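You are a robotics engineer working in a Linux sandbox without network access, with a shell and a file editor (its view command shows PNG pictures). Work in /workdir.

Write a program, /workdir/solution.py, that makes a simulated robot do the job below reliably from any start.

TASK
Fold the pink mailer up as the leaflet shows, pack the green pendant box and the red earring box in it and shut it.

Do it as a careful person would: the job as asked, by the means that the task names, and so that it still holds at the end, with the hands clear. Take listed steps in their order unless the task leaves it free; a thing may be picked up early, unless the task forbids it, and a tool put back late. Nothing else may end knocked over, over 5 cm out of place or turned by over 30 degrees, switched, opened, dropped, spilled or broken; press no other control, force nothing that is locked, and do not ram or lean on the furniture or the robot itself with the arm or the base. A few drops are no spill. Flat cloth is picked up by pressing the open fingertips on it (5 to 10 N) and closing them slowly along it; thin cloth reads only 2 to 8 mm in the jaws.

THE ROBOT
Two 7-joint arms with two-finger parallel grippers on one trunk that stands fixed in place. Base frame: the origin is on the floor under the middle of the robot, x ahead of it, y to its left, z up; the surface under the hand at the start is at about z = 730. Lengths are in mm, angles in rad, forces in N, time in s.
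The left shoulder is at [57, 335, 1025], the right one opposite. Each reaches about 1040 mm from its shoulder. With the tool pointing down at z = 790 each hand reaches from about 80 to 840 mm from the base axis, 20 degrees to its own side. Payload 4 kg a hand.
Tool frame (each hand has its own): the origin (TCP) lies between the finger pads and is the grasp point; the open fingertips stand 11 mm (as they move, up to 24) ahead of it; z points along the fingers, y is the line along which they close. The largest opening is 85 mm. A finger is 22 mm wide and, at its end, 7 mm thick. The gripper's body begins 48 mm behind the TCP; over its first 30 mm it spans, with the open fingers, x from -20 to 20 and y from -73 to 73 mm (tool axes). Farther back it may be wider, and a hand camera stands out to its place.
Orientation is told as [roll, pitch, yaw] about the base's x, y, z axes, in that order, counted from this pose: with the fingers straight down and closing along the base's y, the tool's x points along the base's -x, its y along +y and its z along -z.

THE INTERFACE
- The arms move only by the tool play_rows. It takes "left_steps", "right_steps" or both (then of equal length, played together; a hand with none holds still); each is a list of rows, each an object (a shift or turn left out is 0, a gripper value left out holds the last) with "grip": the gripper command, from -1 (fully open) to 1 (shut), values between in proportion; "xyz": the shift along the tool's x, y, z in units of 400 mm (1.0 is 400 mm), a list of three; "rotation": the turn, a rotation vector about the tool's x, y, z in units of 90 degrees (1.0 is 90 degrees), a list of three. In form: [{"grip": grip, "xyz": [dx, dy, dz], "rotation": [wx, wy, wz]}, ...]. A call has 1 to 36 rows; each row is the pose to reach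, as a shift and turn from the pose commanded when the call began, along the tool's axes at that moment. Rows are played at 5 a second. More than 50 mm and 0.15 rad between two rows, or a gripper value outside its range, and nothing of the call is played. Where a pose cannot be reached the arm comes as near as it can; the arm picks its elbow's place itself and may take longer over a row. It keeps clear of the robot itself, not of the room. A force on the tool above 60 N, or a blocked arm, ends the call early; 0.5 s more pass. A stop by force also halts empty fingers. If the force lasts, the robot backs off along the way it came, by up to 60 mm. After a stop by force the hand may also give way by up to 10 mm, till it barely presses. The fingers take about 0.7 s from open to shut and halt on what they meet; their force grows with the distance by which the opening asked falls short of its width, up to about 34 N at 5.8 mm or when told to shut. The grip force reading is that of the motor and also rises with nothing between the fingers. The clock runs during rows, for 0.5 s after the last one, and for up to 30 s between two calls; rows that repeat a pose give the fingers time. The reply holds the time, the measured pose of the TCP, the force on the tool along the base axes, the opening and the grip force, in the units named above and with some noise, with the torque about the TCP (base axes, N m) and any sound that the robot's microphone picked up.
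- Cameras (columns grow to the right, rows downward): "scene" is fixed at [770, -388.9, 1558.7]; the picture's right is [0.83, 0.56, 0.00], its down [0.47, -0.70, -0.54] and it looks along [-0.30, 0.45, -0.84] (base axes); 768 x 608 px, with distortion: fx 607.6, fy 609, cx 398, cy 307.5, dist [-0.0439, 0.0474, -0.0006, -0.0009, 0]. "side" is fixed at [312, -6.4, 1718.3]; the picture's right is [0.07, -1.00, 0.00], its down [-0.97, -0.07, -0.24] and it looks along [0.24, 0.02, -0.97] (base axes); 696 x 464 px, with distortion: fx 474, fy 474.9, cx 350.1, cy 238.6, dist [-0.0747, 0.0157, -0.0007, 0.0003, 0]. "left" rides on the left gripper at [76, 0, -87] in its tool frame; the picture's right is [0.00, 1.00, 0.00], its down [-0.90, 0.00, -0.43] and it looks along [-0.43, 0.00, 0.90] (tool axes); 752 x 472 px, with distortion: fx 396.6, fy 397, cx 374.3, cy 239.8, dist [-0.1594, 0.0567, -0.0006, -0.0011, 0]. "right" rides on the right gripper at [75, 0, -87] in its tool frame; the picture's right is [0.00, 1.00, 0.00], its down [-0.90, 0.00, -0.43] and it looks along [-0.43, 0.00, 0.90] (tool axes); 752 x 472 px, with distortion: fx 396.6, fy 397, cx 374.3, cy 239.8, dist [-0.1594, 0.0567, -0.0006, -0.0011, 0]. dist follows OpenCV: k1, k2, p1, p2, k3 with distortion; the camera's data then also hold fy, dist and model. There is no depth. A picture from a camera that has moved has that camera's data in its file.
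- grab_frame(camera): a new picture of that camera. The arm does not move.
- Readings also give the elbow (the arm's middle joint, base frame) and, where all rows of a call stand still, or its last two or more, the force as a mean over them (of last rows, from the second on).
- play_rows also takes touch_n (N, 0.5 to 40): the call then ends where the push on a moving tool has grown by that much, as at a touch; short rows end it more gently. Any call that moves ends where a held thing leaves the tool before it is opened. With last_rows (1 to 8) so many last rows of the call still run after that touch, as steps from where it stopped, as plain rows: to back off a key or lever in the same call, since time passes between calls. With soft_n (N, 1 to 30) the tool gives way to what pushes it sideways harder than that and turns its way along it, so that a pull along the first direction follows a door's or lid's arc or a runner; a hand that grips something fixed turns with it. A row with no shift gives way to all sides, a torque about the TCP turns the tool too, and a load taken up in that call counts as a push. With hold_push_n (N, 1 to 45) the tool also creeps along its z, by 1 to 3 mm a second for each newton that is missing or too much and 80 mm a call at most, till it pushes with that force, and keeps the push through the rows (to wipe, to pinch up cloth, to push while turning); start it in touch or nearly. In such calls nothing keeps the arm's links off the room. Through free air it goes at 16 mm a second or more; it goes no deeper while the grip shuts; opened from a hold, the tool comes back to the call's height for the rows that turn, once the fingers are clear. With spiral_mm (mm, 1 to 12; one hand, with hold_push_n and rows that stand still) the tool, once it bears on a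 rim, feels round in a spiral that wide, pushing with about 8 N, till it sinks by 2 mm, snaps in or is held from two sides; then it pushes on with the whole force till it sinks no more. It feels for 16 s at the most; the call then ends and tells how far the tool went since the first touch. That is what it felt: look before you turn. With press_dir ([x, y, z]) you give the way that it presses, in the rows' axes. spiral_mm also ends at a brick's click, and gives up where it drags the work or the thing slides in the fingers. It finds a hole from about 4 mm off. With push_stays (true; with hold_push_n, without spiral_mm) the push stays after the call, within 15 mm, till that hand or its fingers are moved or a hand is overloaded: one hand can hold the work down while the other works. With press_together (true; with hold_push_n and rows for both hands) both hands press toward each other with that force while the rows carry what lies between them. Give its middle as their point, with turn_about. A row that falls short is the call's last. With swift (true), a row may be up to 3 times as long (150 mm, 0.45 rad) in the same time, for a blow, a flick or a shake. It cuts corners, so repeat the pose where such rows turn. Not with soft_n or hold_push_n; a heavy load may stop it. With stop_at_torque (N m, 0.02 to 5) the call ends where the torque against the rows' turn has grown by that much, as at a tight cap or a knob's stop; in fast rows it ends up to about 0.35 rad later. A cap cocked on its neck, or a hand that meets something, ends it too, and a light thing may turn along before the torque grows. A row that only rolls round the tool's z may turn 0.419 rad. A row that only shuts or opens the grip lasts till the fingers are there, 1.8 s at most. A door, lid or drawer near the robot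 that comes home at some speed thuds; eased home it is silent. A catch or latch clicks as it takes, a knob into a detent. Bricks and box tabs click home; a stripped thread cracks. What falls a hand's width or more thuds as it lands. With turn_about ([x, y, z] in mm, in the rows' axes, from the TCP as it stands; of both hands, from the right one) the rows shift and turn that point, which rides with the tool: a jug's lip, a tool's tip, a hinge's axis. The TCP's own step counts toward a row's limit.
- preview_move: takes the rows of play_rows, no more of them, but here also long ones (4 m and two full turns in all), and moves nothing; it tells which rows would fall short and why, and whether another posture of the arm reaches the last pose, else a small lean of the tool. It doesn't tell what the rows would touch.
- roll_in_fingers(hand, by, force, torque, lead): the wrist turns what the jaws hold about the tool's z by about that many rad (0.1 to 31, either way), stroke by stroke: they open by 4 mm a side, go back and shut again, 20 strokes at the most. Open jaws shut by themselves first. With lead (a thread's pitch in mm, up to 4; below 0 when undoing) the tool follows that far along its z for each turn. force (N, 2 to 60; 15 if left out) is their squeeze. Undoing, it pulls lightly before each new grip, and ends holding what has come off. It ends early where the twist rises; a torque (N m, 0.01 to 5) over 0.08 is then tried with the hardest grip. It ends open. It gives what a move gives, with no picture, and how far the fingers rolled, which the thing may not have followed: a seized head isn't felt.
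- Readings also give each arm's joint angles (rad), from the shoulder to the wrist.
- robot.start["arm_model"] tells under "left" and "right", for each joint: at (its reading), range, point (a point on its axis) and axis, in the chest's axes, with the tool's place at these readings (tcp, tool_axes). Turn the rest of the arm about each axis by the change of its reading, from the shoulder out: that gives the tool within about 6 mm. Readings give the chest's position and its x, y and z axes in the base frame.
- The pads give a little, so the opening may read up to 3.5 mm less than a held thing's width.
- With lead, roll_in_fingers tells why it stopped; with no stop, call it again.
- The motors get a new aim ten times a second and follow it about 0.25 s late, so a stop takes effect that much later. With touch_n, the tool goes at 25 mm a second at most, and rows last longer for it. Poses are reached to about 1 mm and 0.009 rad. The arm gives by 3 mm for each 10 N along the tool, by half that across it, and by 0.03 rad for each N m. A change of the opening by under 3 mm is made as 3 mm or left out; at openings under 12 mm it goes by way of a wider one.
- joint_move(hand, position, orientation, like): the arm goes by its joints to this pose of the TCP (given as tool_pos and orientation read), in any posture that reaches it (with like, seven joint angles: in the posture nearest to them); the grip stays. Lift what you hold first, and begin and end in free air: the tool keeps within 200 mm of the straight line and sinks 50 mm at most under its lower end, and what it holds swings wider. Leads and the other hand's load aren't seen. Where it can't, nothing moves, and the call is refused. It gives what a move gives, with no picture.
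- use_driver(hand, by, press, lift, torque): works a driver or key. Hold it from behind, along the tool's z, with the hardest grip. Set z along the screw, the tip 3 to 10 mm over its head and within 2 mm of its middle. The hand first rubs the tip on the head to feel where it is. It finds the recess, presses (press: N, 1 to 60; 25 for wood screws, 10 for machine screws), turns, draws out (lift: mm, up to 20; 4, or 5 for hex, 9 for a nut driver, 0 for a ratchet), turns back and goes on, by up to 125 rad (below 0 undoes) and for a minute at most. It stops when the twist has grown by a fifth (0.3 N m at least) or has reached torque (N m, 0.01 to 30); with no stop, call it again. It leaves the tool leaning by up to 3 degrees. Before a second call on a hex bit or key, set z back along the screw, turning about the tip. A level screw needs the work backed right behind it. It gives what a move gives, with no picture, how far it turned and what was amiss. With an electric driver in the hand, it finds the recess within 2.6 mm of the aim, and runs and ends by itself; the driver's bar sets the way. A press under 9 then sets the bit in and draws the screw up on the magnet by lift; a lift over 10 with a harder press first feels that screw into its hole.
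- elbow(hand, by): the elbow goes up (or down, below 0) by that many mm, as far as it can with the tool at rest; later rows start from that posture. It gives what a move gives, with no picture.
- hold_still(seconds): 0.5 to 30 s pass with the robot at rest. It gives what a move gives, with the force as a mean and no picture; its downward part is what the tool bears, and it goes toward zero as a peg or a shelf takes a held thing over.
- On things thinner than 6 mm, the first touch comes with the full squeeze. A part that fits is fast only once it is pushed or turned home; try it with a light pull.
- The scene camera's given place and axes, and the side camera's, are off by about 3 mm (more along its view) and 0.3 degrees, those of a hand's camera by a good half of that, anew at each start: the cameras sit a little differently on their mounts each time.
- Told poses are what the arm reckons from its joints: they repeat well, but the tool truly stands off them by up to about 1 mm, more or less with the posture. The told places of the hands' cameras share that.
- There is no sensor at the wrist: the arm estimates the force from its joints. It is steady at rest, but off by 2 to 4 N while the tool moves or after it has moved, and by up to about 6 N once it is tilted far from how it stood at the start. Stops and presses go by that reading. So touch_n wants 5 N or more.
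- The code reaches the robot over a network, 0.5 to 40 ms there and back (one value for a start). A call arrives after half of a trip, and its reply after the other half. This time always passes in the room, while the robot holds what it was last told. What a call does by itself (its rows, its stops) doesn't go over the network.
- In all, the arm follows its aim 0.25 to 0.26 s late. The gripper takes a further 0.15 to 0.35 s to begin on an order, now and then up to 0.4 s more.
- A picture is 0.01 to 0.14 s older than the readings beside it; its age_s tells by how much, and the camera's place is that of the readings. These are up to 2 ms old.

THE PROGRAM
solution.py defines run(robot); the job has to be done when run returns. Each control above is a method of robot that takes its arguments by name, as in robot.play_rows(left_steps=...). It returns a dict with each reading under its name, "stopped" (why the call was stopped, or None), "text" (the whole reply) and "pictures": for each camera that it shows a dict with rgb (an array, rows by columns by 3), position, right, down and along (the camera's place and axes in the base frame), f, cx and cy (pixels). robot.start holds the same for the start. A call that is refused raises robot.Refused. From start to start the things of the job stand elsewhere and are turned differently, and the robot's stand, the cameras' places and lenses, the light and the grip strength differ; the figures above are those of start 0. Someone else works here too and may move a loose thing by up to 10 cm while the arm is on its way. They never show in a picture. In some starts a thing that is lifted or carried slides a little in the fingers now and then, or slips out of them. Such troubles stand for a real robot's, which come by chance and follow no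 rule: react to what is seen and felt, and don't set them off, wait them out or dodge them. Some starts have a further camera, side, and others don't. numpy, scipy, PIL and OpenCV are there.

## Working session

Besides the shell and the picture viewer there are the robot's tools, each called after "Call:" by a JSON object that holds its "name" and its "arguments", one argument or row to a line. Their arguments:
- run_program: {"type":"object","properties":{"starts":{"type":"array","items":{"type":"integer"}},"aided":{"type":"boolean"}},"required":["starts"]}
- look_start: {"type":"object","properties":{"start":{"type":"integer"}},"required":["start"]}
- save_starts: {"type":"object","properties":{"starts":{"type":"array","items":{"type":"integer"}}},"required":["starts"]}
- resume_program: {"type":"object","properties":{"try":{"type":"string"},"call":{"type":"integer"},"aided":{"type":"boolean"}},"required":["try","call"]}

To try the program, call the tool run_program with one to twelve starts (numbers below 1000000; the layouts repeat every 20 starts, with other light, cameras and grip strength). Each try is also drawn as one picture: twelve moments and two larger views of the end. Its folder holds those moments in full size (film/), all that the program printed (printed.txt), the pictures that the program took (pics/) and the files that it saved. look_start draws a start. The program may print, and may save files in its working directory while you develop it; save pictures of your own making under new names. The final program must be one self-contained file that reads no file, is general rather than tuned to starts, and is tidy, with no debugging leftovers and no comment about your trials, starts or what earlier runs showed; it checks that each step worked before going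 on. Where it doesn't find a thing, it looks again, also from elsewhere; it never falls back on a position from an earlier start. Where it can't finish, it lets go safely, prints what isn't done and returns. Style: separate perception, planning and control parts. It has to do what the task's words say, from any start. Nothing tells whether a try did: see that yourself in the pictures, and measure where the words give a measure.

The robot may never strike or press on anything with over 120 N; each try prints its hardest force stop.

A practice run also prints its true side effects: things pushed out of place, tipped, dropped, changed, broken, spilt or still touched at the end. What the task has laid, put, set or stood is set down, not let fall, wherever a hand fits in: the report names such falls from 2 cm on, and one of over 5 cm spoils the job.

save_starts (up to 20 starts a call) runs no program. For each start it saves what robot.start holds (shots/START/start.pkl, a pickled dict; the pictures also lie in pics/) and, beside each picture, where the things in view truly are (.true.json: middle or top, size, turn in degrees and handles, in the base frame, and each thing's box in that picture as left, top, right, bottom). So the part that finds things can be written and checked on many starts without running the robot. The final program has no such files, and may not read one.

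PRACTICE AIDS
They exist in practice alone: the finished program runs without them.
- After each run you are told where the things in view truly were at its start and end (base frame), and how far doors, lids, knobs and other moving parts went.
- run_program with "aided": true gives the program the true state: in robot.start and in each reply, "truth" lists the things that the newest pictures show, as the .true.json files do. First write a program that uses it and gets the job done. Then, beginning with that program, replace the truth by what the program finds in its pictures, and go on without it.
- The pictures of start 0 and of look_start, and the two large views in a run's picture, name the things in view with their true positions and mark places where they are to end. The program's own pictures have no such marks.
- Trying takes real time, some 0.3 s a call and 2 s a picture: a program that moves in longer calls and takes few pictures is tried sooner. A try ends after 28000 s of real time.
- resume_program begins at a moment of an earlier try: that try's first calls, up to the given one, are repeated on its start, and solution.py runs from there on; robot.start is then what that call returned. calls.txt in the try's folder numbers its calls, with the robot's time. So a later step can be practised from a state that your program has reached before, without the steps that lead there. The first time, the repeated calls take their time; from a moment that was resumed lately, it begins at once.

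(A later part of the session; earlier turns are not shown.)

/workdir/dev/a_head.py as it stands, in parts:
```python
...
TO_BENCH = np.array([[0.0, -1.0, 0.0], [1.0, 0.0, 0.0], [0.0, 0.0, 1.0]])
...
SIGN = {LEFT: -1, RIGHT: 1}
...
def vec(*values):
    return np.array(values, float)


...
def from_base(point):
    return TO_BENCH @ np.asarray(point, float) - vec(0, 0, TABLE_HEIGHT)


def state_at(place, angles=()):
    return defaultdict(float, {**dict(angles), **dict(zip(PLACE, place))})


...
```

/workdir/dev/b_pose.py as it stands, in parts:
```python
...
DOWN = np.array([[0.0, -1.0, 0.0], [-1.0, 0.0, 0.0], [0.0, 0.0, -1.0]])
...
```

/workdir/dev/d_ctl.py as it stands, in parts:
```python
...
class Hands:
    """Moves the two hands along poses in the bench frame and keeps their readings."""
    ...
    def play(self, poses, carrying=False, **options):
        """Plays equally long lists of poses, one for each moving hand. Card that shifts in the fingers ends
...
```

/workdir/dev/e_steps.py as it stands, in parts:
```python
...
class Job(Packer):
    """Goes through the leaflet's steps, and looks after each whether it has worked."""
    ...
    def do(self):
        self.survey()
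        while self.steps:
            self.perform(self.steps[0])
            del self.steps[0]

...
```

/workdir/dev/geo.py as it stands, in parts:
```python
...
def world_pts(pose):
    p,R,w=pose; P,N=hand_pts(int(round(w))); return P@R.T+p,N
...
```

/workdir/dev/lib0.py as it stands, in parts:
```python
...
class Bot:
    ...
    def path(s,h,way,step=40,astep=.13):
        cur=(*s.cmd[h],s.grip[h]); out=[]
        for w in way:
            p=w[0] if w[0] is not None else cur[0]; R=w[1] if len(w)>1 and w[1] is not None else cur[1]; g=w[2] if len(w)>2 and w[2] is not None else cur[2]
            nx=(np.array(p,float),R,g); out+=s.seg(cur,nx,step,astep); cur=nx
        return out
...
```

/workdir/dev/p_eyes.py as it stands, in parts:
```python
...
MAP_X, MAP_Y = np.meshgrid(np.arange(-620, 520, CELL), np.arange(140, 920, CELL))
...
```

```bash
cd /workdir/dev; cat > sim.py <<'E'
import sys,time,numpy as np; sys.path.insert(0,'/workdir/dev')
FILES=('a_head.py','p_see.py','p_eyes.py','b_pose.py','c_plan.py','d_ctl.py','e_steps.py')
def load(*extra):
    G={}; exec(compile(''.join(open('/workdir/dev/'+f).read() for f in FILES+extra),'sol','exec'),G); return G
E
cat > mkd.sh <<'E'
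#!/bin/bash
cd /workdir/dev; ./mk.sh a_head.py p_see.py p_eyes.py b_pose.py c_plan.py d_ctl.py e_steps.py "$@"
E
cat > dry.py <<'E'
"""kinematic dry run over the layouts: reach, joint limits, clearances"""
from sim import *
import pickle,geo,inspect
from scipy.spatial.transform import Rotation as Rot
G=load(); globals().update(G)
L=pickle.load(open('layouts.pkl','rb')); TB=TO_BENCH; ZT=vec(0,0,730)
def tp(t): return vec(-t['centre'][1],t['centre'][0],(t['yaw']+270)%360-180)
SHIRT=pickle.load(open('shirts.pkl','rb'))
def where():
    return '/'.join(f'{f.function}:{f.lineno}' for f in inspect.stack(0)[::-1] if f.filename=='sol' and f.function not in('do','perform','call','play','move','move_both','follow','run'))
class Fake:
    class Refused(Exception): pass
    def __init__(s,i):
        s.i=i; s.warn={}; s.t=0; s.n=0; st=pickle.load(open(f'../shots/{i}/start.pkl','rb')); s.arm={h:geo.Arm(h,i) for h in SIGN}; s.w={h:85. for h in SIGN}; s.held=3
        s.cmd={h:(from_base(st[h+'_tool_pos']),DOWN) for h in SIGN}; s.start=s.read(); s.sx,s.sy=SHIRT[i]
    def read(s):
        r={'stopped':None,'text':'','pictures':{}}
        for h,(p,R) in s.cmd.items(): r[h+'_tool_pos']=TB.T@(p+ZT); r[h+'_orientation']=Rot.from_matrix(TB.T@R@geo.R0).as_euler('xyz'); r[h+'_width']=s.w[h]; r[h+'_ft_force']=np.zeros(3)
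        return r
    def note(s,k,v,low=True):
        k=(k,s.wh)
        if k not in s.warn or (v<s.warn[k])==low: s.warn[k]=round(float(v),2)
    def play_rows(s,left_steps=None,right_steps=None,**kw):
        S={h:v for h,v in(('left',left_steps),('right',right_steps)) if v}; c0=dict(s.cmd); s.wh=where(); s.t+=.5; s.n+=1
        for i in range(len(list(S.values())[0])):
            s.t+=.2
            for h,v in S.items():
                p,R=c0[h]; g=(p+R@np.array(v[i]['xyz'])*400,R@Rot.from_rotvec(np.array(v[i]['rotation'])*np.pi/2).as_matrix())
                s.w[h]=(1-v[i]['grip'])*42.5 if v[i]['grip']<1 else (s.w[h] if 'pick' not in s.wh and 'pack' in s.wh or 'park' in s.wh and 'pick' not in s.wh else s.held)
                dp=np.linalg.norm(g[0]-s.cmd[h][0]); rv=Rot.from_matrix(g[1].T@s.cmd[h][1]).as_rotvec(); da=np.linalg.norm(rv)
                if dp>50 or da>(.419 if dp<.01 and abs(rv[2])>.9999*da else .15): s.note('ROW',max(dp/50,da/.15),False)
                s.cmd[h]=g; a=s.arm[h]; e,mg=a.ik(TB.T@(g[0]+ZT),TB.T@g[1])
                if e>1: s.note(h[0]+' IK',e,False)
                if mg.min()<.03: s.note(f'{h[0]} j{mg.argmin()+1}',mg.min())
                d=np.linalg.norm(a.P[5]-a.P[1])
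                if d>725: s.note(h[0]+' stretch',d,False)
            if i%2: continue
            W={h:geo.world_pts((*s.cmd[h],5*round(s.w[h]/5)))[0][::7] for h in SIGN}
            if np.linalg.norm(s.cmd['left'][0]-s.cmd['right'][0])<330:
                g=geo.cKDTree(W['left']).query(W['right'],distance_upper_bound=40)[0].min()
                if g<18: s.note('hands',g)
            for h in S:
                P=W[h]; bx=lambda x0,x1,y0,y1,z0,z1:np.linalg.norm(np.maximum(np.maximum(vec(x0,y0,z0)-P,P-vec(x1,y1,z1)),0),axis=1).min()
                e=s.sy-215; k=P[:,2]<275
                for n,g in(('plate',bx(-400,400,-100,130,150,166)),('tray',bx(s.sx-925,s.sx-659,s.sy-183,s.sy+217,0,40)),('shirt',bx(s.sx-88,s.sx+88,s.sy-85,s.sy+85,0,40)),
                           ('leaflet',((e+461+P[k,2]*.362-P[k,1])*.94).min() if k.any() else 99)):
                    if g<20: s.note(h[0]+' '+n,g)
        return s.read()
    def hold_still(s,seconds): s.t+=seconds; return s.read()
class DryHands(Hands):
    def press(s,hand,force): s.unloaded[hand]=s.aim[hand]; s.robot.t+=3
    def push_along(s,hand,poses,d,f): s.play({hand:poses})
    def call(s,b,o):
        s.clicks+=1
        for h,p in b.items():
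            if p[-1].squeeze: s.robot.held=p[-1].opening
            else: s.robot.held=0
        r=Hands.call(s,b,o)
        for h,p in b.items(): s.robot.w[h]=p[-1].opening
        s.reading=s.robot.read(); return r
class DryEyes:
    fixed=[]
    def __init__(s,i): s.T=L[i]; s.sx,s.sy=SHIRT[i]
    def first_pictures(s): return []
    def take(s,*c): return []
    def search_mailer(s,*a): return state_at(tp(s.T['pink mailer']))
    def calibrate(s,b,p): return b
    def follow_mailer(s,st,p,h): return st
    def has_moved(s,*a): return False
    def find_box(s,box,p,c,r): return tp(s.T[box.name]) if r>200 else c
    def clutter(s,*a):
        X,Y=MAP_X,MAP_Y; return ((Y<s.sy-215)|(Y>s.sy+246)|(X<s.sx-659)|(abs(X-s.sx)<88)&(abs(Y-s.sy)<85)).astype(float)
for i in map(int,sys.argv[1:]):
    r=Fake(i); j=Job(DryHands(r),DryEyes(i)); log=[]
    def wrap(n):
        f=getattr(j,n)
        def g(*a):
            v=f(*a); log.append((n,v) if n[1]=='i' else (a[0].name[:3],np.round(j.boxes[a[0]][:2]))); return v
        setattr(j,n,g)
    wrap('park'); wrap('pinch_front_wall')
    try: j.do()
    except Trouble as t: print('TROUBLE',t)
    print(i,tp(L[i]['pink mailer']),'A',j.flat_place[:2],'B',j.folding_place[:2],f't{r.t:.0f} n{r.n}',log)
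    for (k,w),v in r.warn.items(): print('    ',k,v,w)
E
python3 - <<'E'
import pickle,numpy as np
L=pickle.load(open('/workdir/dev/layouts.pkl','rb'))
for i in range(20):
    T=L[i]; print(i,[(n[:9],T[n]['centre'][:2],T[n]['size']) for n in T if n.startswith(('folded','shirt t','blue','purple'))])
E
```

```text
Traceback (most recent call last):
  File "<stdin>", line 4, in <module>
KeyError: 'size'
```

```bash
cd /workdir/dev; python3 - <<'E'
import pickle,numpy as np
L=pickle.load(open('/workdir/dev/layouts.pkl','rb'))
for i in range(20):
    T=L[i]; print(i,[(n[:9],T[n]['centre']) for n in T if n.startswith(('folded','shirt t','blue','purple'))])
E
grep -h "teal" ../runs/043_start*/printed.txt | head
```

```text
0 [('folded te', [523.0, -298.0, 740.0]), ('shirt tra', [540.0, 494.0, 750.0]), ('blue t-sh', [638.0, 502.0, 757.0])]
1 [('folded te', [473.0, -298.0, 740.0])]
2 [('folded te', [573.0, -348.0, 740.0])]
3 [('folded te', [415.0, -302.0, 760.0])]
4 []
5 [('blue t-sh', [537.0, 602.0, 757.0]), ('shirt tra', [440.0, 594.0, 750.0]), ('folded te', [423.0, -198.0, 740.0]), ('purple t-', [346.0, 585.0, 754.0])]
6 [('folded te', [423.0, -348.0, 740.0])]
7 [('folded te', [523.0, -248.0, 740.0])]
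8 []
9 [('folded te', [573.0, -248.0, 740.0]), ('purple t-', [496.0, 535.0, 754.0]), ('shirt tra', [590.0, 544.0, 750.0])]
10 [('folded te', [573.0, -348.0, 740.0])]
11 [('folded te', [423.0, -298.0, 740.0])]
12 [('folded te', [473.0, -148.0, 740.0])]
13 [('folded te', [473.0, -298.0, 740.0])]
14 [('folded te', [473.0, -248.0, 740.0])]
15 [('folded te', [473.0, -248.0, 740.0])]
16 []
17 [('folded te', [473.0, -298.0, 740.0]), ('purple t-', [396.0, 485.0, 754.0])]
18 [('folded te', [515.0, -252.0, 760.0])]
19 [('purple t-', [396.0, 635.0, 754.0])]
```

```bash
cd /workdir/dev; python3 - <<'E'
import pickle,json,glob,numpy as np
S={}
for i in range(20):
    T={}
    for f in glob.glob(f'../shots/{i}/pics/*.true.json'):
        d=json.load(open(f)); d=d.get('things',d) if isinstance(d,dict) else d
        for t in d: T.setdefault(t['name'],[]).append(t)
    sh=[t['centre'] for t in T.get('folded teal t-shirt',[])]
    c=[c for c in sh if c[2]<750]
    if c: S[i]=(-c[0][1],c[0][0])
    elif sh: S[i]=(-sh[0][1]-4,sh[0][0]+8)
    elif 'purple t-shirt' in T: c=T['purple t-shirt'][0]['centre']; S[i]=(783-c[1],c[0]+77)
    else: print(i,'?',{n:v[0]['centre'] for n,v in T.items() if not n.startswith('pink mailer ')})
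print(S); pickle.dump(S,open('shirts.pkl','wb'))
import cv2
cv2.imwrite('../view/z.png',np.vstack([np.hstack([cv2.resize(cv2.imread(f'../shots/{i}/pics/000_{c}.png'),(500,320)) for c in('scene','left','right')]) for i in(4,8,16)]))
E
```

```text
4 ? {'pink mailer': [383.0, 232.0, 731.0], 'green pendant box': [606.0, 4.0, 740.0], 'red earring box': [485.0, -1.0, 741.0], 'yellow duster': [370.0, -438.0, 742.0], 'pink flannel': [609.0, -423.0, 749.0]}
8 ? {'pink mailer': [495.0, 283.0, 731.0], 'green pendant box': [681.0, -1.0, 740.0], 'red earring box': [580.0, 16.0, 741.0], 'yellow duster': [420.0, -438.0, 742.0], 'pink flannel': [659.0, -423.0, 749.0]}
16 ? {'pink mailer': [543.0, 122.0, 731.0], 'green pendant box': [735.0, -193.0, 740.0], 'red earring box': [609.0, -150.0, 741.0], 'yellow duster': [470.0, -588.0, 742.0]}
{0: (298.0, 523.0), 1: (298.0, 473.0), 2: (348.0, 573.0), 3: (298.0, 423.0), 5: (198.0, 423.0), 6: (348.0, 423.0), 7: (248.0, 523.0), 9: (248.0, 573.0), 10: (348.0, 573.0), 11: (298.0, 423.0), 12: (148.0, 473.0), 13: (298.0, 473.0), 14: (248.0, 473.0), 15: (248.0, 473.0), 17: (298.0, 473.0), 18: (248.0, 523.0), 19: (148.0, 473.0)}
```

View /workdir/view/z.png

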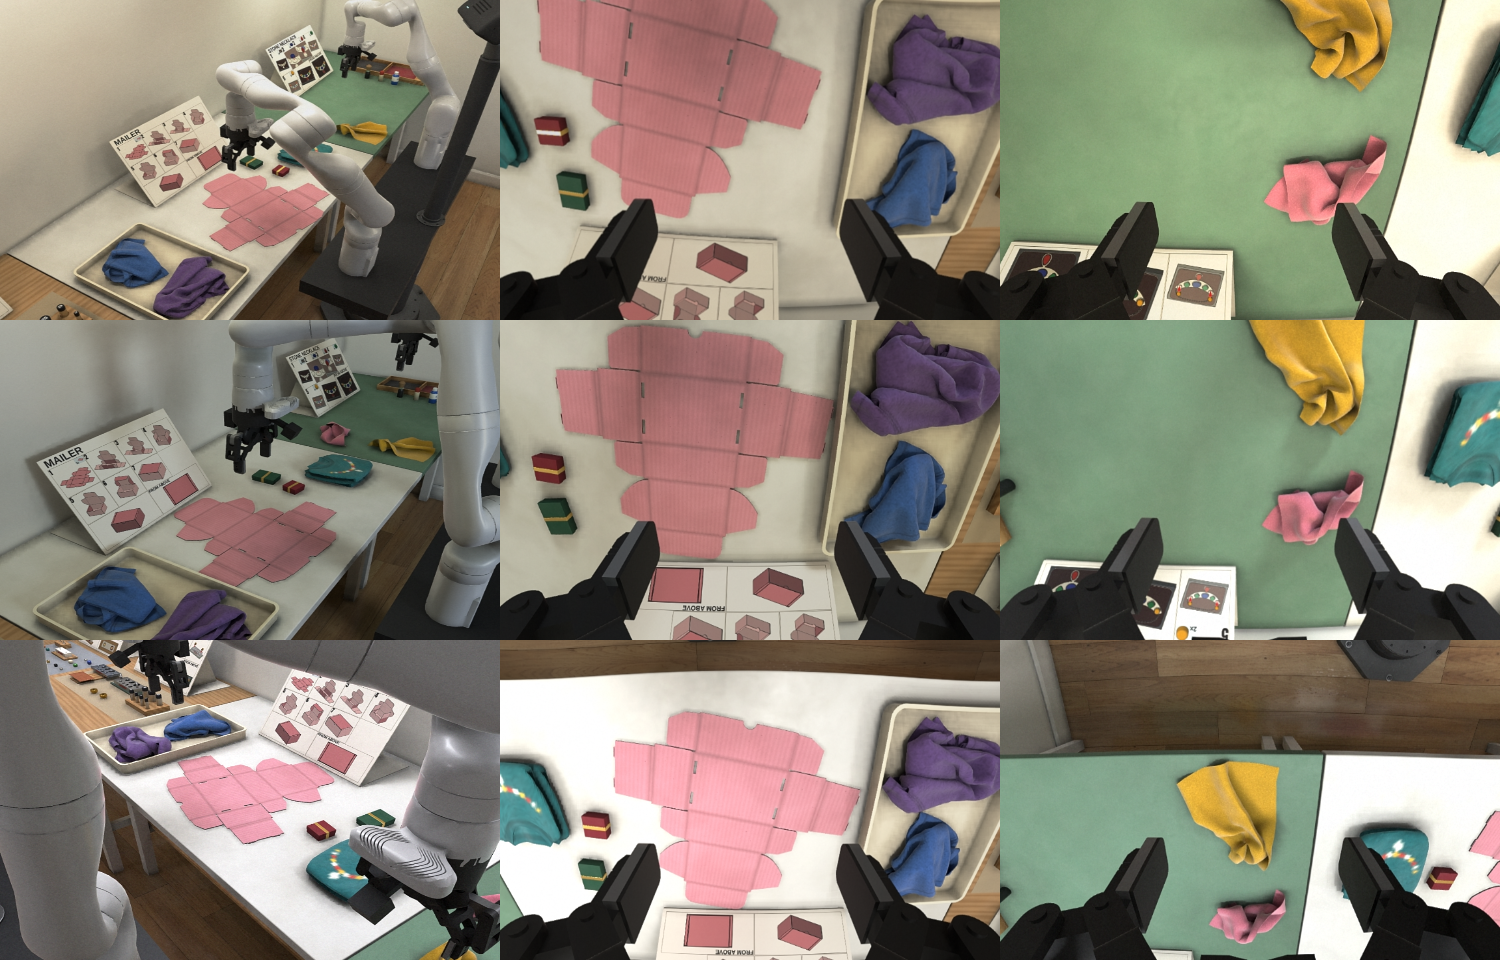

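```bash
cd /workdir/dev; python3 - <<'E'
import pickle
S=pickle.load(open('shirts.pkl','rb')); S.update({4:(148,473),8:(148,523),16:(298,573)}); pickle.dump(S,open('shirts.pkl','wb'))
for i in range(20):
    st=pickle.load(open(f'../shots/{i}/start.pkl','rb')); print(i,[(round(-st[h+'_tool_pos'][1]),round(st[h+'_tool_pos'][0]),round(st[h+'_tool_pos'][2]-730),[round(a,1) for a in st[h+'_orientation']]) for h in('left','right')],list(st['pictures']))
E
time python3 dry.py 18 19
```

```text
0 [(-284, 559, 254, [0.0, -0.0, 0.0]), (200, 505, 264, [0.0, 0.0, 0.0])] ['scene', 'right', 'left', 'side']
1 [(-152, 522, 257, [0.0, 0.0, 0.0]), (276, 468, 300, [0.0, -0.0, -0.0])] ['scene', 'right', 'left', 'side']
2 [(-129, 528, 266, [0.0, 0.0, 0.0]), (277, 532, 237, [0.0, 0.0, 0.0])] ['scene', 'right', 'left', 'side']
3 [(-193, 508, 238, [0.0, 0.0, 0.0]), (181, 424, 338, [0.0, -0.0, 0.0])] ['scene', 'right', 'left', 'side']
4 [(-341, 422, 334, [-0.0, 0.0, 0.0]), (538, 488, 255, [0.0, 0.0, 0.0])] ['scene', 'right', 'left', 'side']
5 [(-517, 546, 266, [0.0, 0.0, 0.0]), (73, 454, 298, [0.0, 0.0, 0.0])] ['scene', 'right', 'left', 'side']
6 [(-149, 523, 243, [0.0, 0.0, 0.0]), (330, 512, 265, [0.0, 0.0, 0.0])] ['scene', 'right', 'left', 'side']
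7 [(-307, 519, 250, [0.0, -0.0, 0.0]), (178, 514, 269, [0.0, 0.0, -0.0])] ['scene', 'right', 'left', 'side']
8 [(-373, 491, 326, [0.0, -0.0, 0.0]), (537, 487, 314, [0.0, 0.0, 0.0])] ['scene', 'right', 'left', 'side']
9 [(-346, 524, 273, [0.0, -0.0, 0.0]), (194, 507, 318, [0.0, 0.0, 0.0])] ['scene', 'right', 'left', 'side']
10 [(-129, 528, 291, [0.0, 0.0, 0.0]), (288, 461, 287, [0.0, 0.0, -0.0])] ['scene', 'right', 'left', 'side']
11 [(-195, 507, 317, [0.0, 0.0, 0.0]), (284, 560, 239, [0.0, -0.0, -0.0])] ['scene', 'right', 'left', 'side']
12 [(-317, 442, 320, [0.0, -0.0, 0.0]), (138, 439, 320, [0.0, 0.0, 0.0])] ['scene', 'right', 'left', 'side']
13 [(-235, 490, 287, [0.0, -0.0, 0.0]), (253, 481, 269, [0.0, -0.0, 0.0])] ['scene', 'right', 'left', 'side']
14 [(-287, 462, 318, [-0.0, -0.0, 0.0]), (186, 511, 283, [0.0, 0.0, 0.0])] ['scene', 'right', 'left', 'side']
15 [(-284, 463, 314, [0.0, 0.0, 0.0]), (94, 450, 319, [0.0, -0.0, 0.0])] ['scene', 'right', 'left', 'side']
16 [(-144, 436, 342, [0.0, 0.0, 0.0]), (568, 314, 322, [0.0, 0.0, 0.0])] ['scene', 'right', 'left', 'side']
17 [(-260, 478, 281, [0.0, -0.0, 0.0]), (249, 541, 256, [0.0, -0.0, 0.0])] ['scene', 'right', 'left', 'side']
18 [(-210, 501, 242, [0.0, -0.0, 0.0]), (159, 520, 308, [0.0, 0.0, 0.0])] ['scene', 'right', 'left', 'side']
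19 [(-390, 491, 291, [0.0, 0.0, 0.0]), (510, 500, 250, [0.0, -0.0, 0.0])] ['scene', 'right', 'left', 'side']
18 [-125.  426.    6.] A [-116.  380.] B [-116.  428.] t556 n199 [('red', array([226., 668.])), ('pinch_front_wall', ('left', 0))]
     r shirt 9.21 park:1342
     r shirt 17.34 overbend_walls:1174/hold_down:1062
     r shirt 17.34 overbend_walls:1185/ease:929
     r shirt 18.75 fold_ears:1194
     r shirt 19.18 fold_ears:1196
     r shirt 18.38 fold_ears:1197
     hands 7.9 crease_side:1221
     r shirt 8.89 pack:1351
19 [-264.  361.  -21.] A [-218.  380.] B [-218.  434.] t577 n211 [('gre', array([ 22., 620.])), ('red', array([130., 620.])), ('pinch_front_wall', ('right', 30))]
     r j7 0.0 survey:1003/views:995
     r IK 392.67 survey:1003/views:995
     l j6 0.0 survey:1003/views:995
     l IK 348.4 survey:1003/views:995
     r j5 0.0 survey:1003/views:995
     l IK 348.41 park:1341/pick:1315/turn_to:1050
     l j6 0.0 park:1341/pick:1315/turn_to:1050
     r IK 392.67 park:1341/pick:1315/turn_to:1050
     r j5 0.0 park:1341/pick:1315/turn_to:1050
     r shirt 9.13 park:1342
     l j6 0.0 raise_front_wall:1105/approach:1058/turn_to:1050
     l IK 353.46 raise_front_wall:1105/approach:1058/turn_to:1050
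     r IK 566.22 raise_front_wall:1105/approach:1058/turn_to:1050
     r j5 0.0 raise_front_wall:1105/approach:1058/turn_to:1050
     l IK 348.33 raise_front_wall:1106/hold_down:1062
     l j6 0.0 raise_front_wall:1106/hold_down:1062
     r IK 63.32 raise_front_wall:1107/lift_edge:1084
     r j3 0.0 raise_front_wall:1107/lift_edge:1084
     r IK 66.12 raise_front_wall:1107/lift_edge:1086
     r j3 0.0 raise_front_wall:1107/lift_edge:1086
     r IK 62.68 raise_front_wall:1107/lift_edge:1087
     r j3 0.0 raise_front_wall:1107/lift_edge:1087
     r IK 65.13 raise_front_wall:1107/lift_edge:1088
     r j3 0.0 raise_front_wall:1107/lift_edge:1088
     r IK 78.8 raise_front_wall:1108
     r j3 0.0 raise_front_wall:1108
     r IK 78.8 raise_front_wall:1110
     r j3 0.0 raise_front_wall:1110
     l IK 341.2 raise_front_wall:1111/ease:929
     l j6 0.0 raise_front_wall:1111/ease:929
     l IK 584.23 look:1029/views:995
     l j6 0.0 look:1029/views:995
     r IK 458.04 look:1029/views:995
     r j3 0.0 look:1029/views:995
     r IK 400.98 raise_back_wall:1151/pinch_front_wall:1123/approach:1058/turn_to:1050
     r j3 0.0 raise_back_wall:1151/pinch_front_wall:1123/approach:1058/turn_to:1050
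     r j2 0.0 raise_back_wall:1151/pinch_front_wall:1123/approach:1058/turn_to:1050
     r IK 139.54 raise_back_wall:1151/pinch_front_wall:1124
     r j2 0.0 raise_back_wall:1151/pinch_front_wall:1124
     r IK 232.39 raise_back_wall:1153/slide:1132
     r j2 0.0 raise_back_wall:1153/slide:1132
     l IK 616.89 raise_back_wall:1154/turn_to:1050
     l j6 0.0 raise_back_wall:1154/turn_to:1050
     l j4 0.0 raise_back_wall:1154/turn_to:1050
     l IK 538.61 raise_back_wall:1155/hold_down:1062
     l j4 0.0 raise_back_wall:1155/hold_down:1062
     l j7 0.0 raise_back_wall:1155/hold_down:1062
     r IK 392.54 raise_back_wall:1156
     r j2 0.0 raise_back_wall:1156
     r j3 0.0 raise_back_wall:1156
     r IK 383.27 raise_back_wall:1158
     r j3 0.0 raise_back_wall:1158
     l j7 0.0 raise_back_wall:1159/ease:929
     l j7 0.0 raise_back_wall:1160
     r IK 318.19 raise_back_wall:1161
     r j3 0.0 raise_back_wall:1161
     r j2 0.0 raise_back_wall:1161
     r IK 237.11 raise_back_wall:1162/slide:1132
     r j2 0.0 raise_back_wall:1162/slide:1132
     r IK 225.67 raise_back_wall:1163/release_front_wall:1137
     r j2 0.0 raise_back_wall:1163/release_front_wall:1137
     l j7 0.0 raise_back_wall:1164
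     l j7 0.0 look:1029/views:995
     r j2 0.0 look:1029/views:995
     l j5 0.0 look:1029/views:995
     r IK 406.62 overbend_walls:1173/approach:1058/turn_to:1050
     r j3 0.0 overbend_walls:1173/approach:1058/turn_to:1050
     l j7 0.02 overbend_walls:1173/approach:1058/turn_to:1050
     l IK 162.13 overbend_walls:1173/approach:1058/turn_to:1050
     l j5 0.0 overbend_walls:1173/approach:1058/turn_to:1050
     r j2 0.0 overbend_walls:1173/approach:1058/turn_to:1050
     r IK 327.85 overbend_walls:1174/hold_down:1062
     r j2 0.0 overbend_walls:1174/hold_down:1062
     r shirt 18.66 overbend_walls:1174/hold_down:1062
     l IK 154.35 overbend_walls:1177
     l j5 0.0 overbend_walls:1177
     l IK 138.6 overbend_walls:1178/push_round:1092
     l j5 0.0 overbend_walls:1178/push_round:1092
     l IK 138.6 overbend_walls:1178/push_round:1094
     l j5 0.0 overbend_walls:1178/push_round:1094
     l IK 157.95 overbend_walls:1179
     l j5 0.0 overbend_walls:1179
     l IK 198.39 overbend_walls:1181
     l j5 0.0 overbend_walls:1181
     l IK 155.79 overbend_walls:1182
     l j5 0.0 overbend_walls:1182
     l IK 149.81 overbend_walls:1183/push_round:1092
     l j5 0.0 overbend_walls:1183/push_round:1092
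     l IK 145.98 overbend_walls:1183/push_round:1094
     l j5 0.0 overbend_walls:1183/push_round:1094
     l IK 143.64 overbend_walls:1184
     l j5 0.0 overbend_walls:1184
     r IK 327.85 overbend_walls:1185/ease:929
     r j2 0.0 overbend_walls:1185/ease:929
     r shirt 18.66 overbend_walls:1185/ease:929
     r IK 415.0 fold_ears:1189/approach:1058/turn_to:1050
     r j3 0.0 fold_ears:1189/approach:1058/turn_to:1050
     l IK 574.8 fold_ears:1189/approach:1058/turn_to:1050
     l j5 0.0 fold_ears:1189/approach:1058/turn_to:1050
     r j2 0.0 fold_ears:1189/approach:1058/turn_to:1050
     l j3 0.0 fold_ears:1189/approach:1058/turn_to:1050
     l IK 478.39 fold_ears:1190/hold_down:1062
     l j3 0.0 fold_ears:1190/hold_down:1062
     l j2 0.0 fold_ears:1190/hold_down:1062
     r IK 519.07 fold_ears:1194
     r j2 0.0 fold_ears:1194
     r shirt 17.64 fold_ears:1194
     r IK 507.16 fold_ears:1195/push_round:1092
     r j2 0.0 fold_ears:1195/push_round:1092
     r IK 417.67 fold_ears:1195/push_round:1094
     r j2 0.0 fold_ears:1195/push_round:1094
     r IK 481.61 fold_ears:1196
     r j2 0.0 fold_ears:1196
     r IK 483.63 fold_ears:1197
     r j2 0.0 fold_ears:1197
     r shirt 19.37 fold_ears:1197
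     l IK 478.39 fold_ears:1198/ease:929
     l j2 0.0 fold_ears:1198/ease:929
     l j2 0.0 look:1029/views:995
     l j3 0.0 look:1029/views:995
     r IK 193.62 fold_ears:1190/hold_down:1062
     r j3 0.0 fold_ears:1190/hold_down:1062
     l IK 686.4 fold_ears:1194
     l j5 0.0 fold_ears:1194
     l IK 403.22 fold_ears:1195/push_round:1092
     l j4 0.0 fold_ears:1195/push_round:1092
     l IK 403.22 fold_ears:1195/push_round:1094
     l j4 0.0 fold_ears:1195/push_round:1094
     l IK 528.92 fold_ears:1196
     l j4 0.0 fold_ears:1196
     l j5 0.0 fold_ears:1196
     r IK 145.54 fold_ears:1198/ease:929
     r j3 0.0 fold_ears:1198/ease:929
     r IK 439.98 crease_side:1204/approach:1058/turn_to:1050
     r j3 0.0 crease_side:1204/approach:1058/turn_to:1050
     r IK 193.62 crease_side:1206/hold_down:1062
     r j3 0.0 crease_side:1206/hold_down:1062
     hands 7.9 crease_side:1221
     r IK 145.54 crease_side:1223/ease:929
     r j3 0.0 crease_side:1223/ease:929
     r IK 413.09 roll_side:1238/approach:1058/turn_to:1050
     r j3 0.0 roll_side:1238/approach:1058/turn_to:1050
     r IK 180.28 roll_side:1239/steady_far_side:1227
     r j3 0.0 roll_side:1239/steady_far_side:1227
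     r IK 180.41 roll_side:1239/steady_far_side:1228
     r j3 0.0 roll_side:1239/steady_far_side:1228
     r IK 180.88 roll_side:1253/ease:929
     r j3 0.0 roll_side:1253/ease:929
     l IK 574.8 crease_side:1204/approach:1058/turn_to:1050
     l j5 0.0 crease_side:1204/approach:1058/turn_to:1050
     l j3 0.0 crease_side:1204/approach:1058/turn_to:1050
     l IK 478.39 crease_side:1206/hold_down:1062
     l j3 0.0 crease_side:1206/hold_down:1062
     l j2 0.0 crease_side:1206/hold_down:1062
     r IK 404.17 crease_side:1208/lift_edge:1084
     r j3 0.0 crease_side:1208/lift_edge:1084
     r j2 0.0 crease_side:1208/lift_edge:1084
     r IK 354.9 crease_side:1208/lift_edge:1086
     r j2 0.0 crease_side:1208/lift_edge:1086
     r j3 0.0 crease_side:1208/lift_edge:1086
     r IK 368.7 crease_side:1208/lift_edge:1087
     r j2 0.0 crease_side:1208/lift_edge:1087
     r IK 356.07 crease_side:1208/lift_edge:1088
     r j2 0.0 crease_side:1208/lift_edge:1088
     r j3 0.0 crease_side:1208/lift_edge:1088
     r IK 334.52 crease_side:1209
     r j3 0.0 crease_side:1209
     r stretch 727.62 crease_side:1209
     r IK 332.92 crease_side:1211
     r j3 0.0 crease_side:1211
     r stretch 735.21 crease_side:1211
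     r IK 370.62 crease_side:1213
     r j3 0.0 crease_side:1213
     r stretch 735.21 crease_side:1213
     r j2 0.0 crease_side:1213
     r IK 281.14 crease_side:1214
     r j2 0.0 crease_side:1214
     r j3 0.0 crease_side:1214
     r IK 244.77 crease_side:1215
     r j3 0.0 crease_side:1215
     r IK 256.71 crease_side:1218
     r j3 0.0 crease_side:1218
     r stretch 735.2 crease_side:1218
     r j5 0.0 crease_side:1218
     r j4 0.0 crease_side:1218
     r IK 73.16 crease_side:1221
     r j4 0.0 crease_side:1221
     r stretch 735.2 crease_side:1221
     r IK 336.36 crease_side:1222
     r j4 0.0 crease_side:1222
     r stretch 735.21 crease_side:1222
     r j3 0.0 crease_side:1222
     r j2 0.0 crease_side:1222
     l IK 478.39 crease_side:1223/ease:929
     l j2 0.0 crease_side:1223/ease:929
     l IK 433.55 roll_side:1238/approach:1058/turn_to:1050
     l j5 0.0 roll_side:1238/approach:1058/turn_to:1050
     l j6 0.0 roll_side:1238/approach:1058/turn_to:1050
     l j3 0.0 roll_side:1238/approach:1058/turn_to:1050
     r j2 0.0 roll_side:1238/approach:1058/turn_to:1050
     l IK 356.52 roll_side:1239/steady_far_side:1227
     l j3 0.0 roll_side:1239/steady_far_side:1227
     l IK 367.49 roll_side:1239/steady_far_side:1228
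     l j3 0.0 roll_side:1239/steady_far_side:1228
     r IK 445.19 roll_side:1240
     r j2 0.0 roll_side:1240
     r IK 436.53 roll_side:1241
     r j2 0.0 roll_side:1241
     r shirt 19.14 roll_side:1241
     r j3 0.0 roll_side:1241
     r IK 167.28 roll_side:1243
     r j3 0.0 roll_side:1243
     r IK 165.72 roll_side:1244
     r j3 0.0 roll_side:1244
     r IK 165.64 roll_side:1247
     r j3 0.0 roll_side:1247
     r IK 181.63 roll_side:1248
     r j3 0.0 roll_side:1248
     r IK 175.04 roll_side:1249
     r j3 0.0 roll_side:1249
     r IK 174.59 roll_side:1250
     r j3 0.0 roll_side:1250
     l IK 359.74 roll_side:1253/ease:929
     l j3 0.0 roll_side:1253/ease:929
     l IK 530.68 pack:1348/pick:1315/turn_to:1050
     l j5 0.0 pack:1348/pick:1315/turn_to:1050
     r IK 423.54 pack:1348/pick:1315/turn_to:1050
     r j3 0.0 pack:1348/pick:1315/turn_to:1050
     r IK 447.18 pack:1348/pick:1316
     r j3 0.0 pack:1348/pick:1316
     r IK 225.59 pack:1348/pick:1318
     r j3 0.0 pack:1348/pick:1318
     r IK 192.4 pack:1348/pick:1327
     r j3 0.0 pack:1348/pick:1327
     r IK 198.64 pack:1348/pick:1330
     r j3 0.0 pack:1348/pick:1330
     r IK 395.18 pack:1351
     r j3 0.0 pack:1351
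     r shirt 9.02 pack:1351
     r j2 0.0 pack:1351
     r IK 363.85 pack:1352
     r j2 0.0 pack:1352
     r j3 0.0 pack:1352
     r IK 111.63 pack:1353/set_down:1334
     r j3 0.0 pack:1353/set_down:1334
     r IK 70.35 pack:1353/set_down:1335
     r j3 0.0 pack:1353/set_down:1335
     r IK 123.85 pack:1353/set_down:1337
     r j3 0.0 pack:1353/set_down:1337
     r stretch 732.0 pack:1352
     r j5 0.0 pack:1352
     r j5 0.0 pack:1353/set_down:1334
     r stretch 728.69 pack:1353/set_down:1334
     r j5 0.0 pack:1353/set_down:1335
     r j5 0.0 pack:1353/set_down:1337
     r stretch 730.74 pack:1353/set_down:1337
     r j5 0.0 look:1029/views:995
     r stretch 735.21 look:1029/views:995
     l IK 433.55 fold_flap_and_left_wing:1258/approach:1058/turn_to:1050
     l j5 0.0 fold_flap_and_left_wing:1258/approach:1058/turn_to:1050
     r IK 482.84 fold_flap_and_left_wing:1258/approach:1058/turn_to:1050
     r j3 0.0 fold_flap_and_left_wing:1258/approach:1058/turn_to:1050
     r stretch 735.21 fold_flap_and_left_wing:1258/approach:1058/turn_to:1050
     l j6 0.0 fold_flap_and_left_wing:1258/approach:1058/turn_to:1050
     l j3 0.0 fold_flap_and_left_wing:1258/approach:1058/turn_to:1050
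     r j2 0.0 fold_flap_and_left_wing:1258/approach:1058/turn_to:1050
     r IK 312.2 fold_flap_and_left_wing:1259
     r j2 0.0 fold_flap_and_left_wing:1259
     r j3 0.0 fold_flap_and_left_wing:1259
     l IK 417.96 fold_flap_and_left_wing:1263
     l j3 0.0 fold_flap_and_left_wing:1263
     l IK 417.96 fold_flap_and_left_wing:1264/push_round:1092
     l j3 0.0 fold_flap_and_left_wing:1264/push_round:1092
     l IK 391.79 fold_flap_and_left_wing:1264/push_round:1094
     l j3 0.0 fold_flap_and_left_wing:1264/push_round:1094
     l IK 403.47 fold_flap_and_left_wing:1265
     l j3 0.0 fold_flap_and_left_wing:1265
     l IK 376.02 fold_flap_and_left_wing:1267
     l j3 0.0 fold_flap_and_left_wing:1267
     l j2 0.0 fold_flap_and_left_wing:1267
     l IK 299.6 fold_flap_and_left_wing:1268/push_round:1092
     l j2 0.0 fold_flap_and_left_wing:1268/push_round:1092
     l IK 254.97 fold_flap_and_left_wing:1268/push_round:1094
     l j2 0.0 fold_flap_and_left_wing:1268/push_round:1094
     l IK 281.83 fold_flap_and_left_wing:1269
     l j2 0.0 fold_flap_and_left_wing:1269
     r IK 312.2 fold_flap_and_left_wing:1270
     r j2 0.0 fold_flap_and_left_wing:1270
     r j3 0.0 fold_flap_and_left_wing:1270
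     l IK 433.55 fold_right_wing:1275/approach:1058/turn_to:1050
     l j5 0.0 fold_right_wing:1275/approach:1058/turn_to:1050
     r IK 415.0 fold_right_wing:1275/approach:1058/turn_to:1050
     r j3 0.0 fold_right_wing:1275/approach:1058/turn_to:1050
     l j6 0.0 fold_right_wing:1275/approach:1058/turn_to:1050
     l j3 0.0 fold_right_wing:1275/approach:1058/turn_to:1050
     r j2 0.0 fold_right_wing:1275/approach:1058/turn_to:1050
     l IK 373.65 fold_right_wing:1276
     l j3 0.0 fold_right_wing:1276
     l IK 405.62 fold_right_wing:1277/hold_down:1062
     l j3 0.0 fold_right_wing:1277/hold_down:1062
     r IK 341.36 fold_right_wing:1278
     r j2 0.0 fold_right_wing:1278
     r IK 330.35 fold_right_wing:1279/push_round:1092
     r j2 0.0 fold_right_wing:1279/push_round:1092
     r IK 312.55 fold_right_wing:1279/push_round:1094
     r j2 0.0 fold_right_wing:1279/push_round:1094
     r IK 357.76 fold_right_wing:1280
     r j2 0.0 fold_right_wing:1280
     l IK 405.09 fold_right_wing:1281/ease:929
     l j3 0.0 fold_right_wing:1281/ease:929
     l IK 382.15 fold_right_wing:1282
     l j3 0.0 fold_right_wing:1282
     l IK 449.64 shut_lid:1288/approach:1058/turn_to:1050
     l j5 0.0 shut_lid:1288/approach:1058/turn_to:1050
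     r IK 412.71 shut_lid:1288/approach:1058/turn_to:1050
     r j3 0.0 shut_lid:1288/approach:1058/turn_to:1050
     l j6 0.0 shut_lid:1288/approach:1058/turn_to:1050
     l j3 0.0 shut_lid:1288/approach:1058/turn_to:1050
     r stretch 731.76 shut_lid:1288/approach:1058/turn_to:1050
     l stretch 735.32 shut_lid:1288/approach:1058/turn_to:1050
     r IK 111.27 shut_lid:1289
     r j3 0.0 shut_lid:1289
     r stretch 727.08 shut_lid:1289
     r IK 137.77 shut_lid:1290
     r j3 0.0 shut_lid:1290
     l IK 237.94 shut_lid:1291
     l j3 0.0 shut_lid:1291
     l stretch 735.32 shut_lid:1291
     r IK 170.45 shut_lid:1293
     r j3 0.0 shut_lid:1293
     r IK 174.54 shut_lid:1295
     r j3 0.0 shut_lid:1295
     l IK 235.82 shut_lid:1296
     l j3 0.0 shut_lid:1296
     l stretch 735.32 shut_lid:1296
     l stretch 735.32 look:1029/views:995
real	0m15.920s
user	0m15.935s
sys	0m0.108s
```

```bash
cd /workdir/dev; python3 - <<'E'
import pickle,numpy as np
for i in range(20):
    st=pickle.load(open(f'../shots/{i}/start.pkl','rb')); print(i,*[np.round(st['arm_model'][h]['at'],1).tolist() for h in('left','right')],np.round(st['left_elbow']).tolist(),np.round(st['right_elbow']).tolist())
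for h in('left','right'): print(np.round(st['arm_model'][h]['range'],2).tolist())
E
```

```text
0 [-0.5, 0.8, -1.3, 1.4, 0.8, 1.5, 2.4] [-0.2, 0.6, -0.9, 1.5, 0.4, 1.3, 2.5] [325.0, 494.0, 1307.0] [269.0, -391.0, 1385.0]
1 [-0.0, 0.6, -0.7, 1.4, 0.4, 1.3, 2.5] [-0.7, 0.7, -1.4, 1.6, 0.7, 1.5, 2.4] [286.0, 342.0, 1379.0] [248.0, -500.0, 1361.0]
2 [0.0, 0.6, -0.6, 1.3, 0.4, 1.3, 2.5] [-0.5, 0.7, -1.1, 1.5, 0.6, 1.3, 2.5] [293.0, 327.0, 1375.0] [292.0, -468.0, 1348.0]
3 [-0.0, 0.5, -0.5, 1.5, 0.2, 1.2, 2.6] [-0.3, 0.3, -1.0, 1.5, 0.3, 1.4, 2.5] [258.0, 341.0, 1396.0] [185.0, -381.0, 1424.0]
4 [-1.0, 0.6, -1.6, 1.6, 0.6, 1.5, 2.5] [0.1, 0.5, 0.9, 1.5, -0.4, 1.3, -2.3] [166.0, 523.0, 1383.0] [279.0, -321.0, 1384.0]
5 [0.1, 0.6, 0.8, 1.3, -0.4, 1.4, -2.4] [0.3, 0.4, -0.4, 1.4, 0.2, 1.3, 2.4] [308.0, 321.0, 1365.0] [228.0, -281.0, 1407.0]
6 [-0.1, 0.6, -0.7, 1.4, 0.4, 1.3, 2.4] [-0.7, 0.7, -1.2, 1.5, 0.6, 1.4, 2.6] [299.0, 352.0, 1371.0] [251.0, -496.0, 1361.0]
7 [-0.6, 0.7, -1.2, 1.5, 0.7, 1.4, 2.5] [-0.2, 0.6, -0.8, 1.4, 0.4, 1.3, 2.5] [274.0, 495.0, 1347.0] [278.0, -373.0, 1382.0]
8 [0.6, 0.4, 1.1, 1.5, -0.4, 1.4, -2.7] [0.0, 0.5, 0.7, 1.4, -0.3, 1.4, -2.4] [209.0, 238.0, 1408.0] [250.0, -336.0, 1400.0]
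9 [-0.7, 0.8, -1.4, 1.5, 0.8, 1.5, 2.5] [-0.2, 0.5, -0.9, 1.3, 0.4, 1.4, 2.5] [275.0, 539.0, 1320.0] [258.0, -383.0, 1392.0]
10 [0.0, 0.6, -0.6, 1.3, 0.3, 1.4, 2.5] [-0.7, 0.7, -1.5, 1.6, 0.7, 1.5, 2.3] [288.0, 326.0, 1379.0] [247.0, -518.0, 1352.0]
11 [-0.1, 0.5, -0.7, 1.4, 0.3, 1.4, 2.6] [-0.5, 0.8, -1.1, 1.4, 0.7, 1.4, 2.5] [245.0, 362.0, 1401.0] [311.0, -469.0, 1333.0]
12 [-0.9, 0.5, -1.4, 1.6, 0.5, 1.5, 2.6] [-0.0, 0.4, -0.7, 1.5, 0.2, 1.4, 2.5] [184.0, 495.0, 1392.0] [205.0, -339.0, 1420.0]
13 [-0.2, 0.4, -0.7, 1.5, 0.3, 1.3, 2.7] [-0.4, 0.5, -0.9, 1.6, 0.4, 1.3, 2.6] [222.0, 376.0, 1410.0] [228.0, -417.0, 1400.0]
14 [-0.7, 0.5, -1.2, 1.6, 0.5, 1.4, 2.6] [-0.2, 0.6, -0.9, 1.4, 0.4, 1.4, 2.5] [204.0, 463.0, 1397.0] [274.0, -384.0, 1383.0]
15 [-0.7, 0.5, -1.2, 1.6, 0.4, 1.4, 2.6] [0.3, 0.4, -0.4, 1.4, 0.1, 1.4, 2.5] [202.0, 453.0, 1402.0] [209.0, -290.0, 1416.0]
16 [0.1, 0.3, -0.5, 1.5, 0.2, 1.4, 2.5] [-0.6, 0.1, 0.1, 1.7, -0.0, 1.3, -2.4] [184.0, 327.0, 1427.0] [93.0, -361.0, 1443.0]
17 [-0.3, 0.4, -0.7, 1.6, 0.3, 1.3, 2.7] [-0.4, 0.7, -1.1, 1.4, 0.6, 1.4, 2.5] [205.0, 386.0, 1416.0] [301.0, -445.0, 1350.0]
18 [-0.2, 0.5, -0.8, 1.6, 0.4, 1.2, 2.5] [-0.1, 0.6, -0.8, 1.3, 0.4, 1.4, 2.5] [264.0, 387.0, 1389.0] [275.0, -353.0, 1386.0]
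19 [0.5, 0.4, 0.9, 1.6, -0.3, 1.3, -2.7] [0.1, 0.5, 0.7, 1.5, -0.4, 1.3, -2.4] [218.0, 254.0, 1407.0] [270.0, -320.0, 1389.0]
[[-3.05, 3.05], [-2.2, 2.2], [-3.05, 3.05], [0.03, 2.53], [-3.05, 3.05], [-2.04, 2.04], [-3.05, 3.05]]
[[-3.05, 3.05], [-2.2, 2.2], [-3.05, 3.05], [0.03, 2.53], [-3.05, 3.05], [-2.04, 2.04], [-3.05, 3.05]]
```

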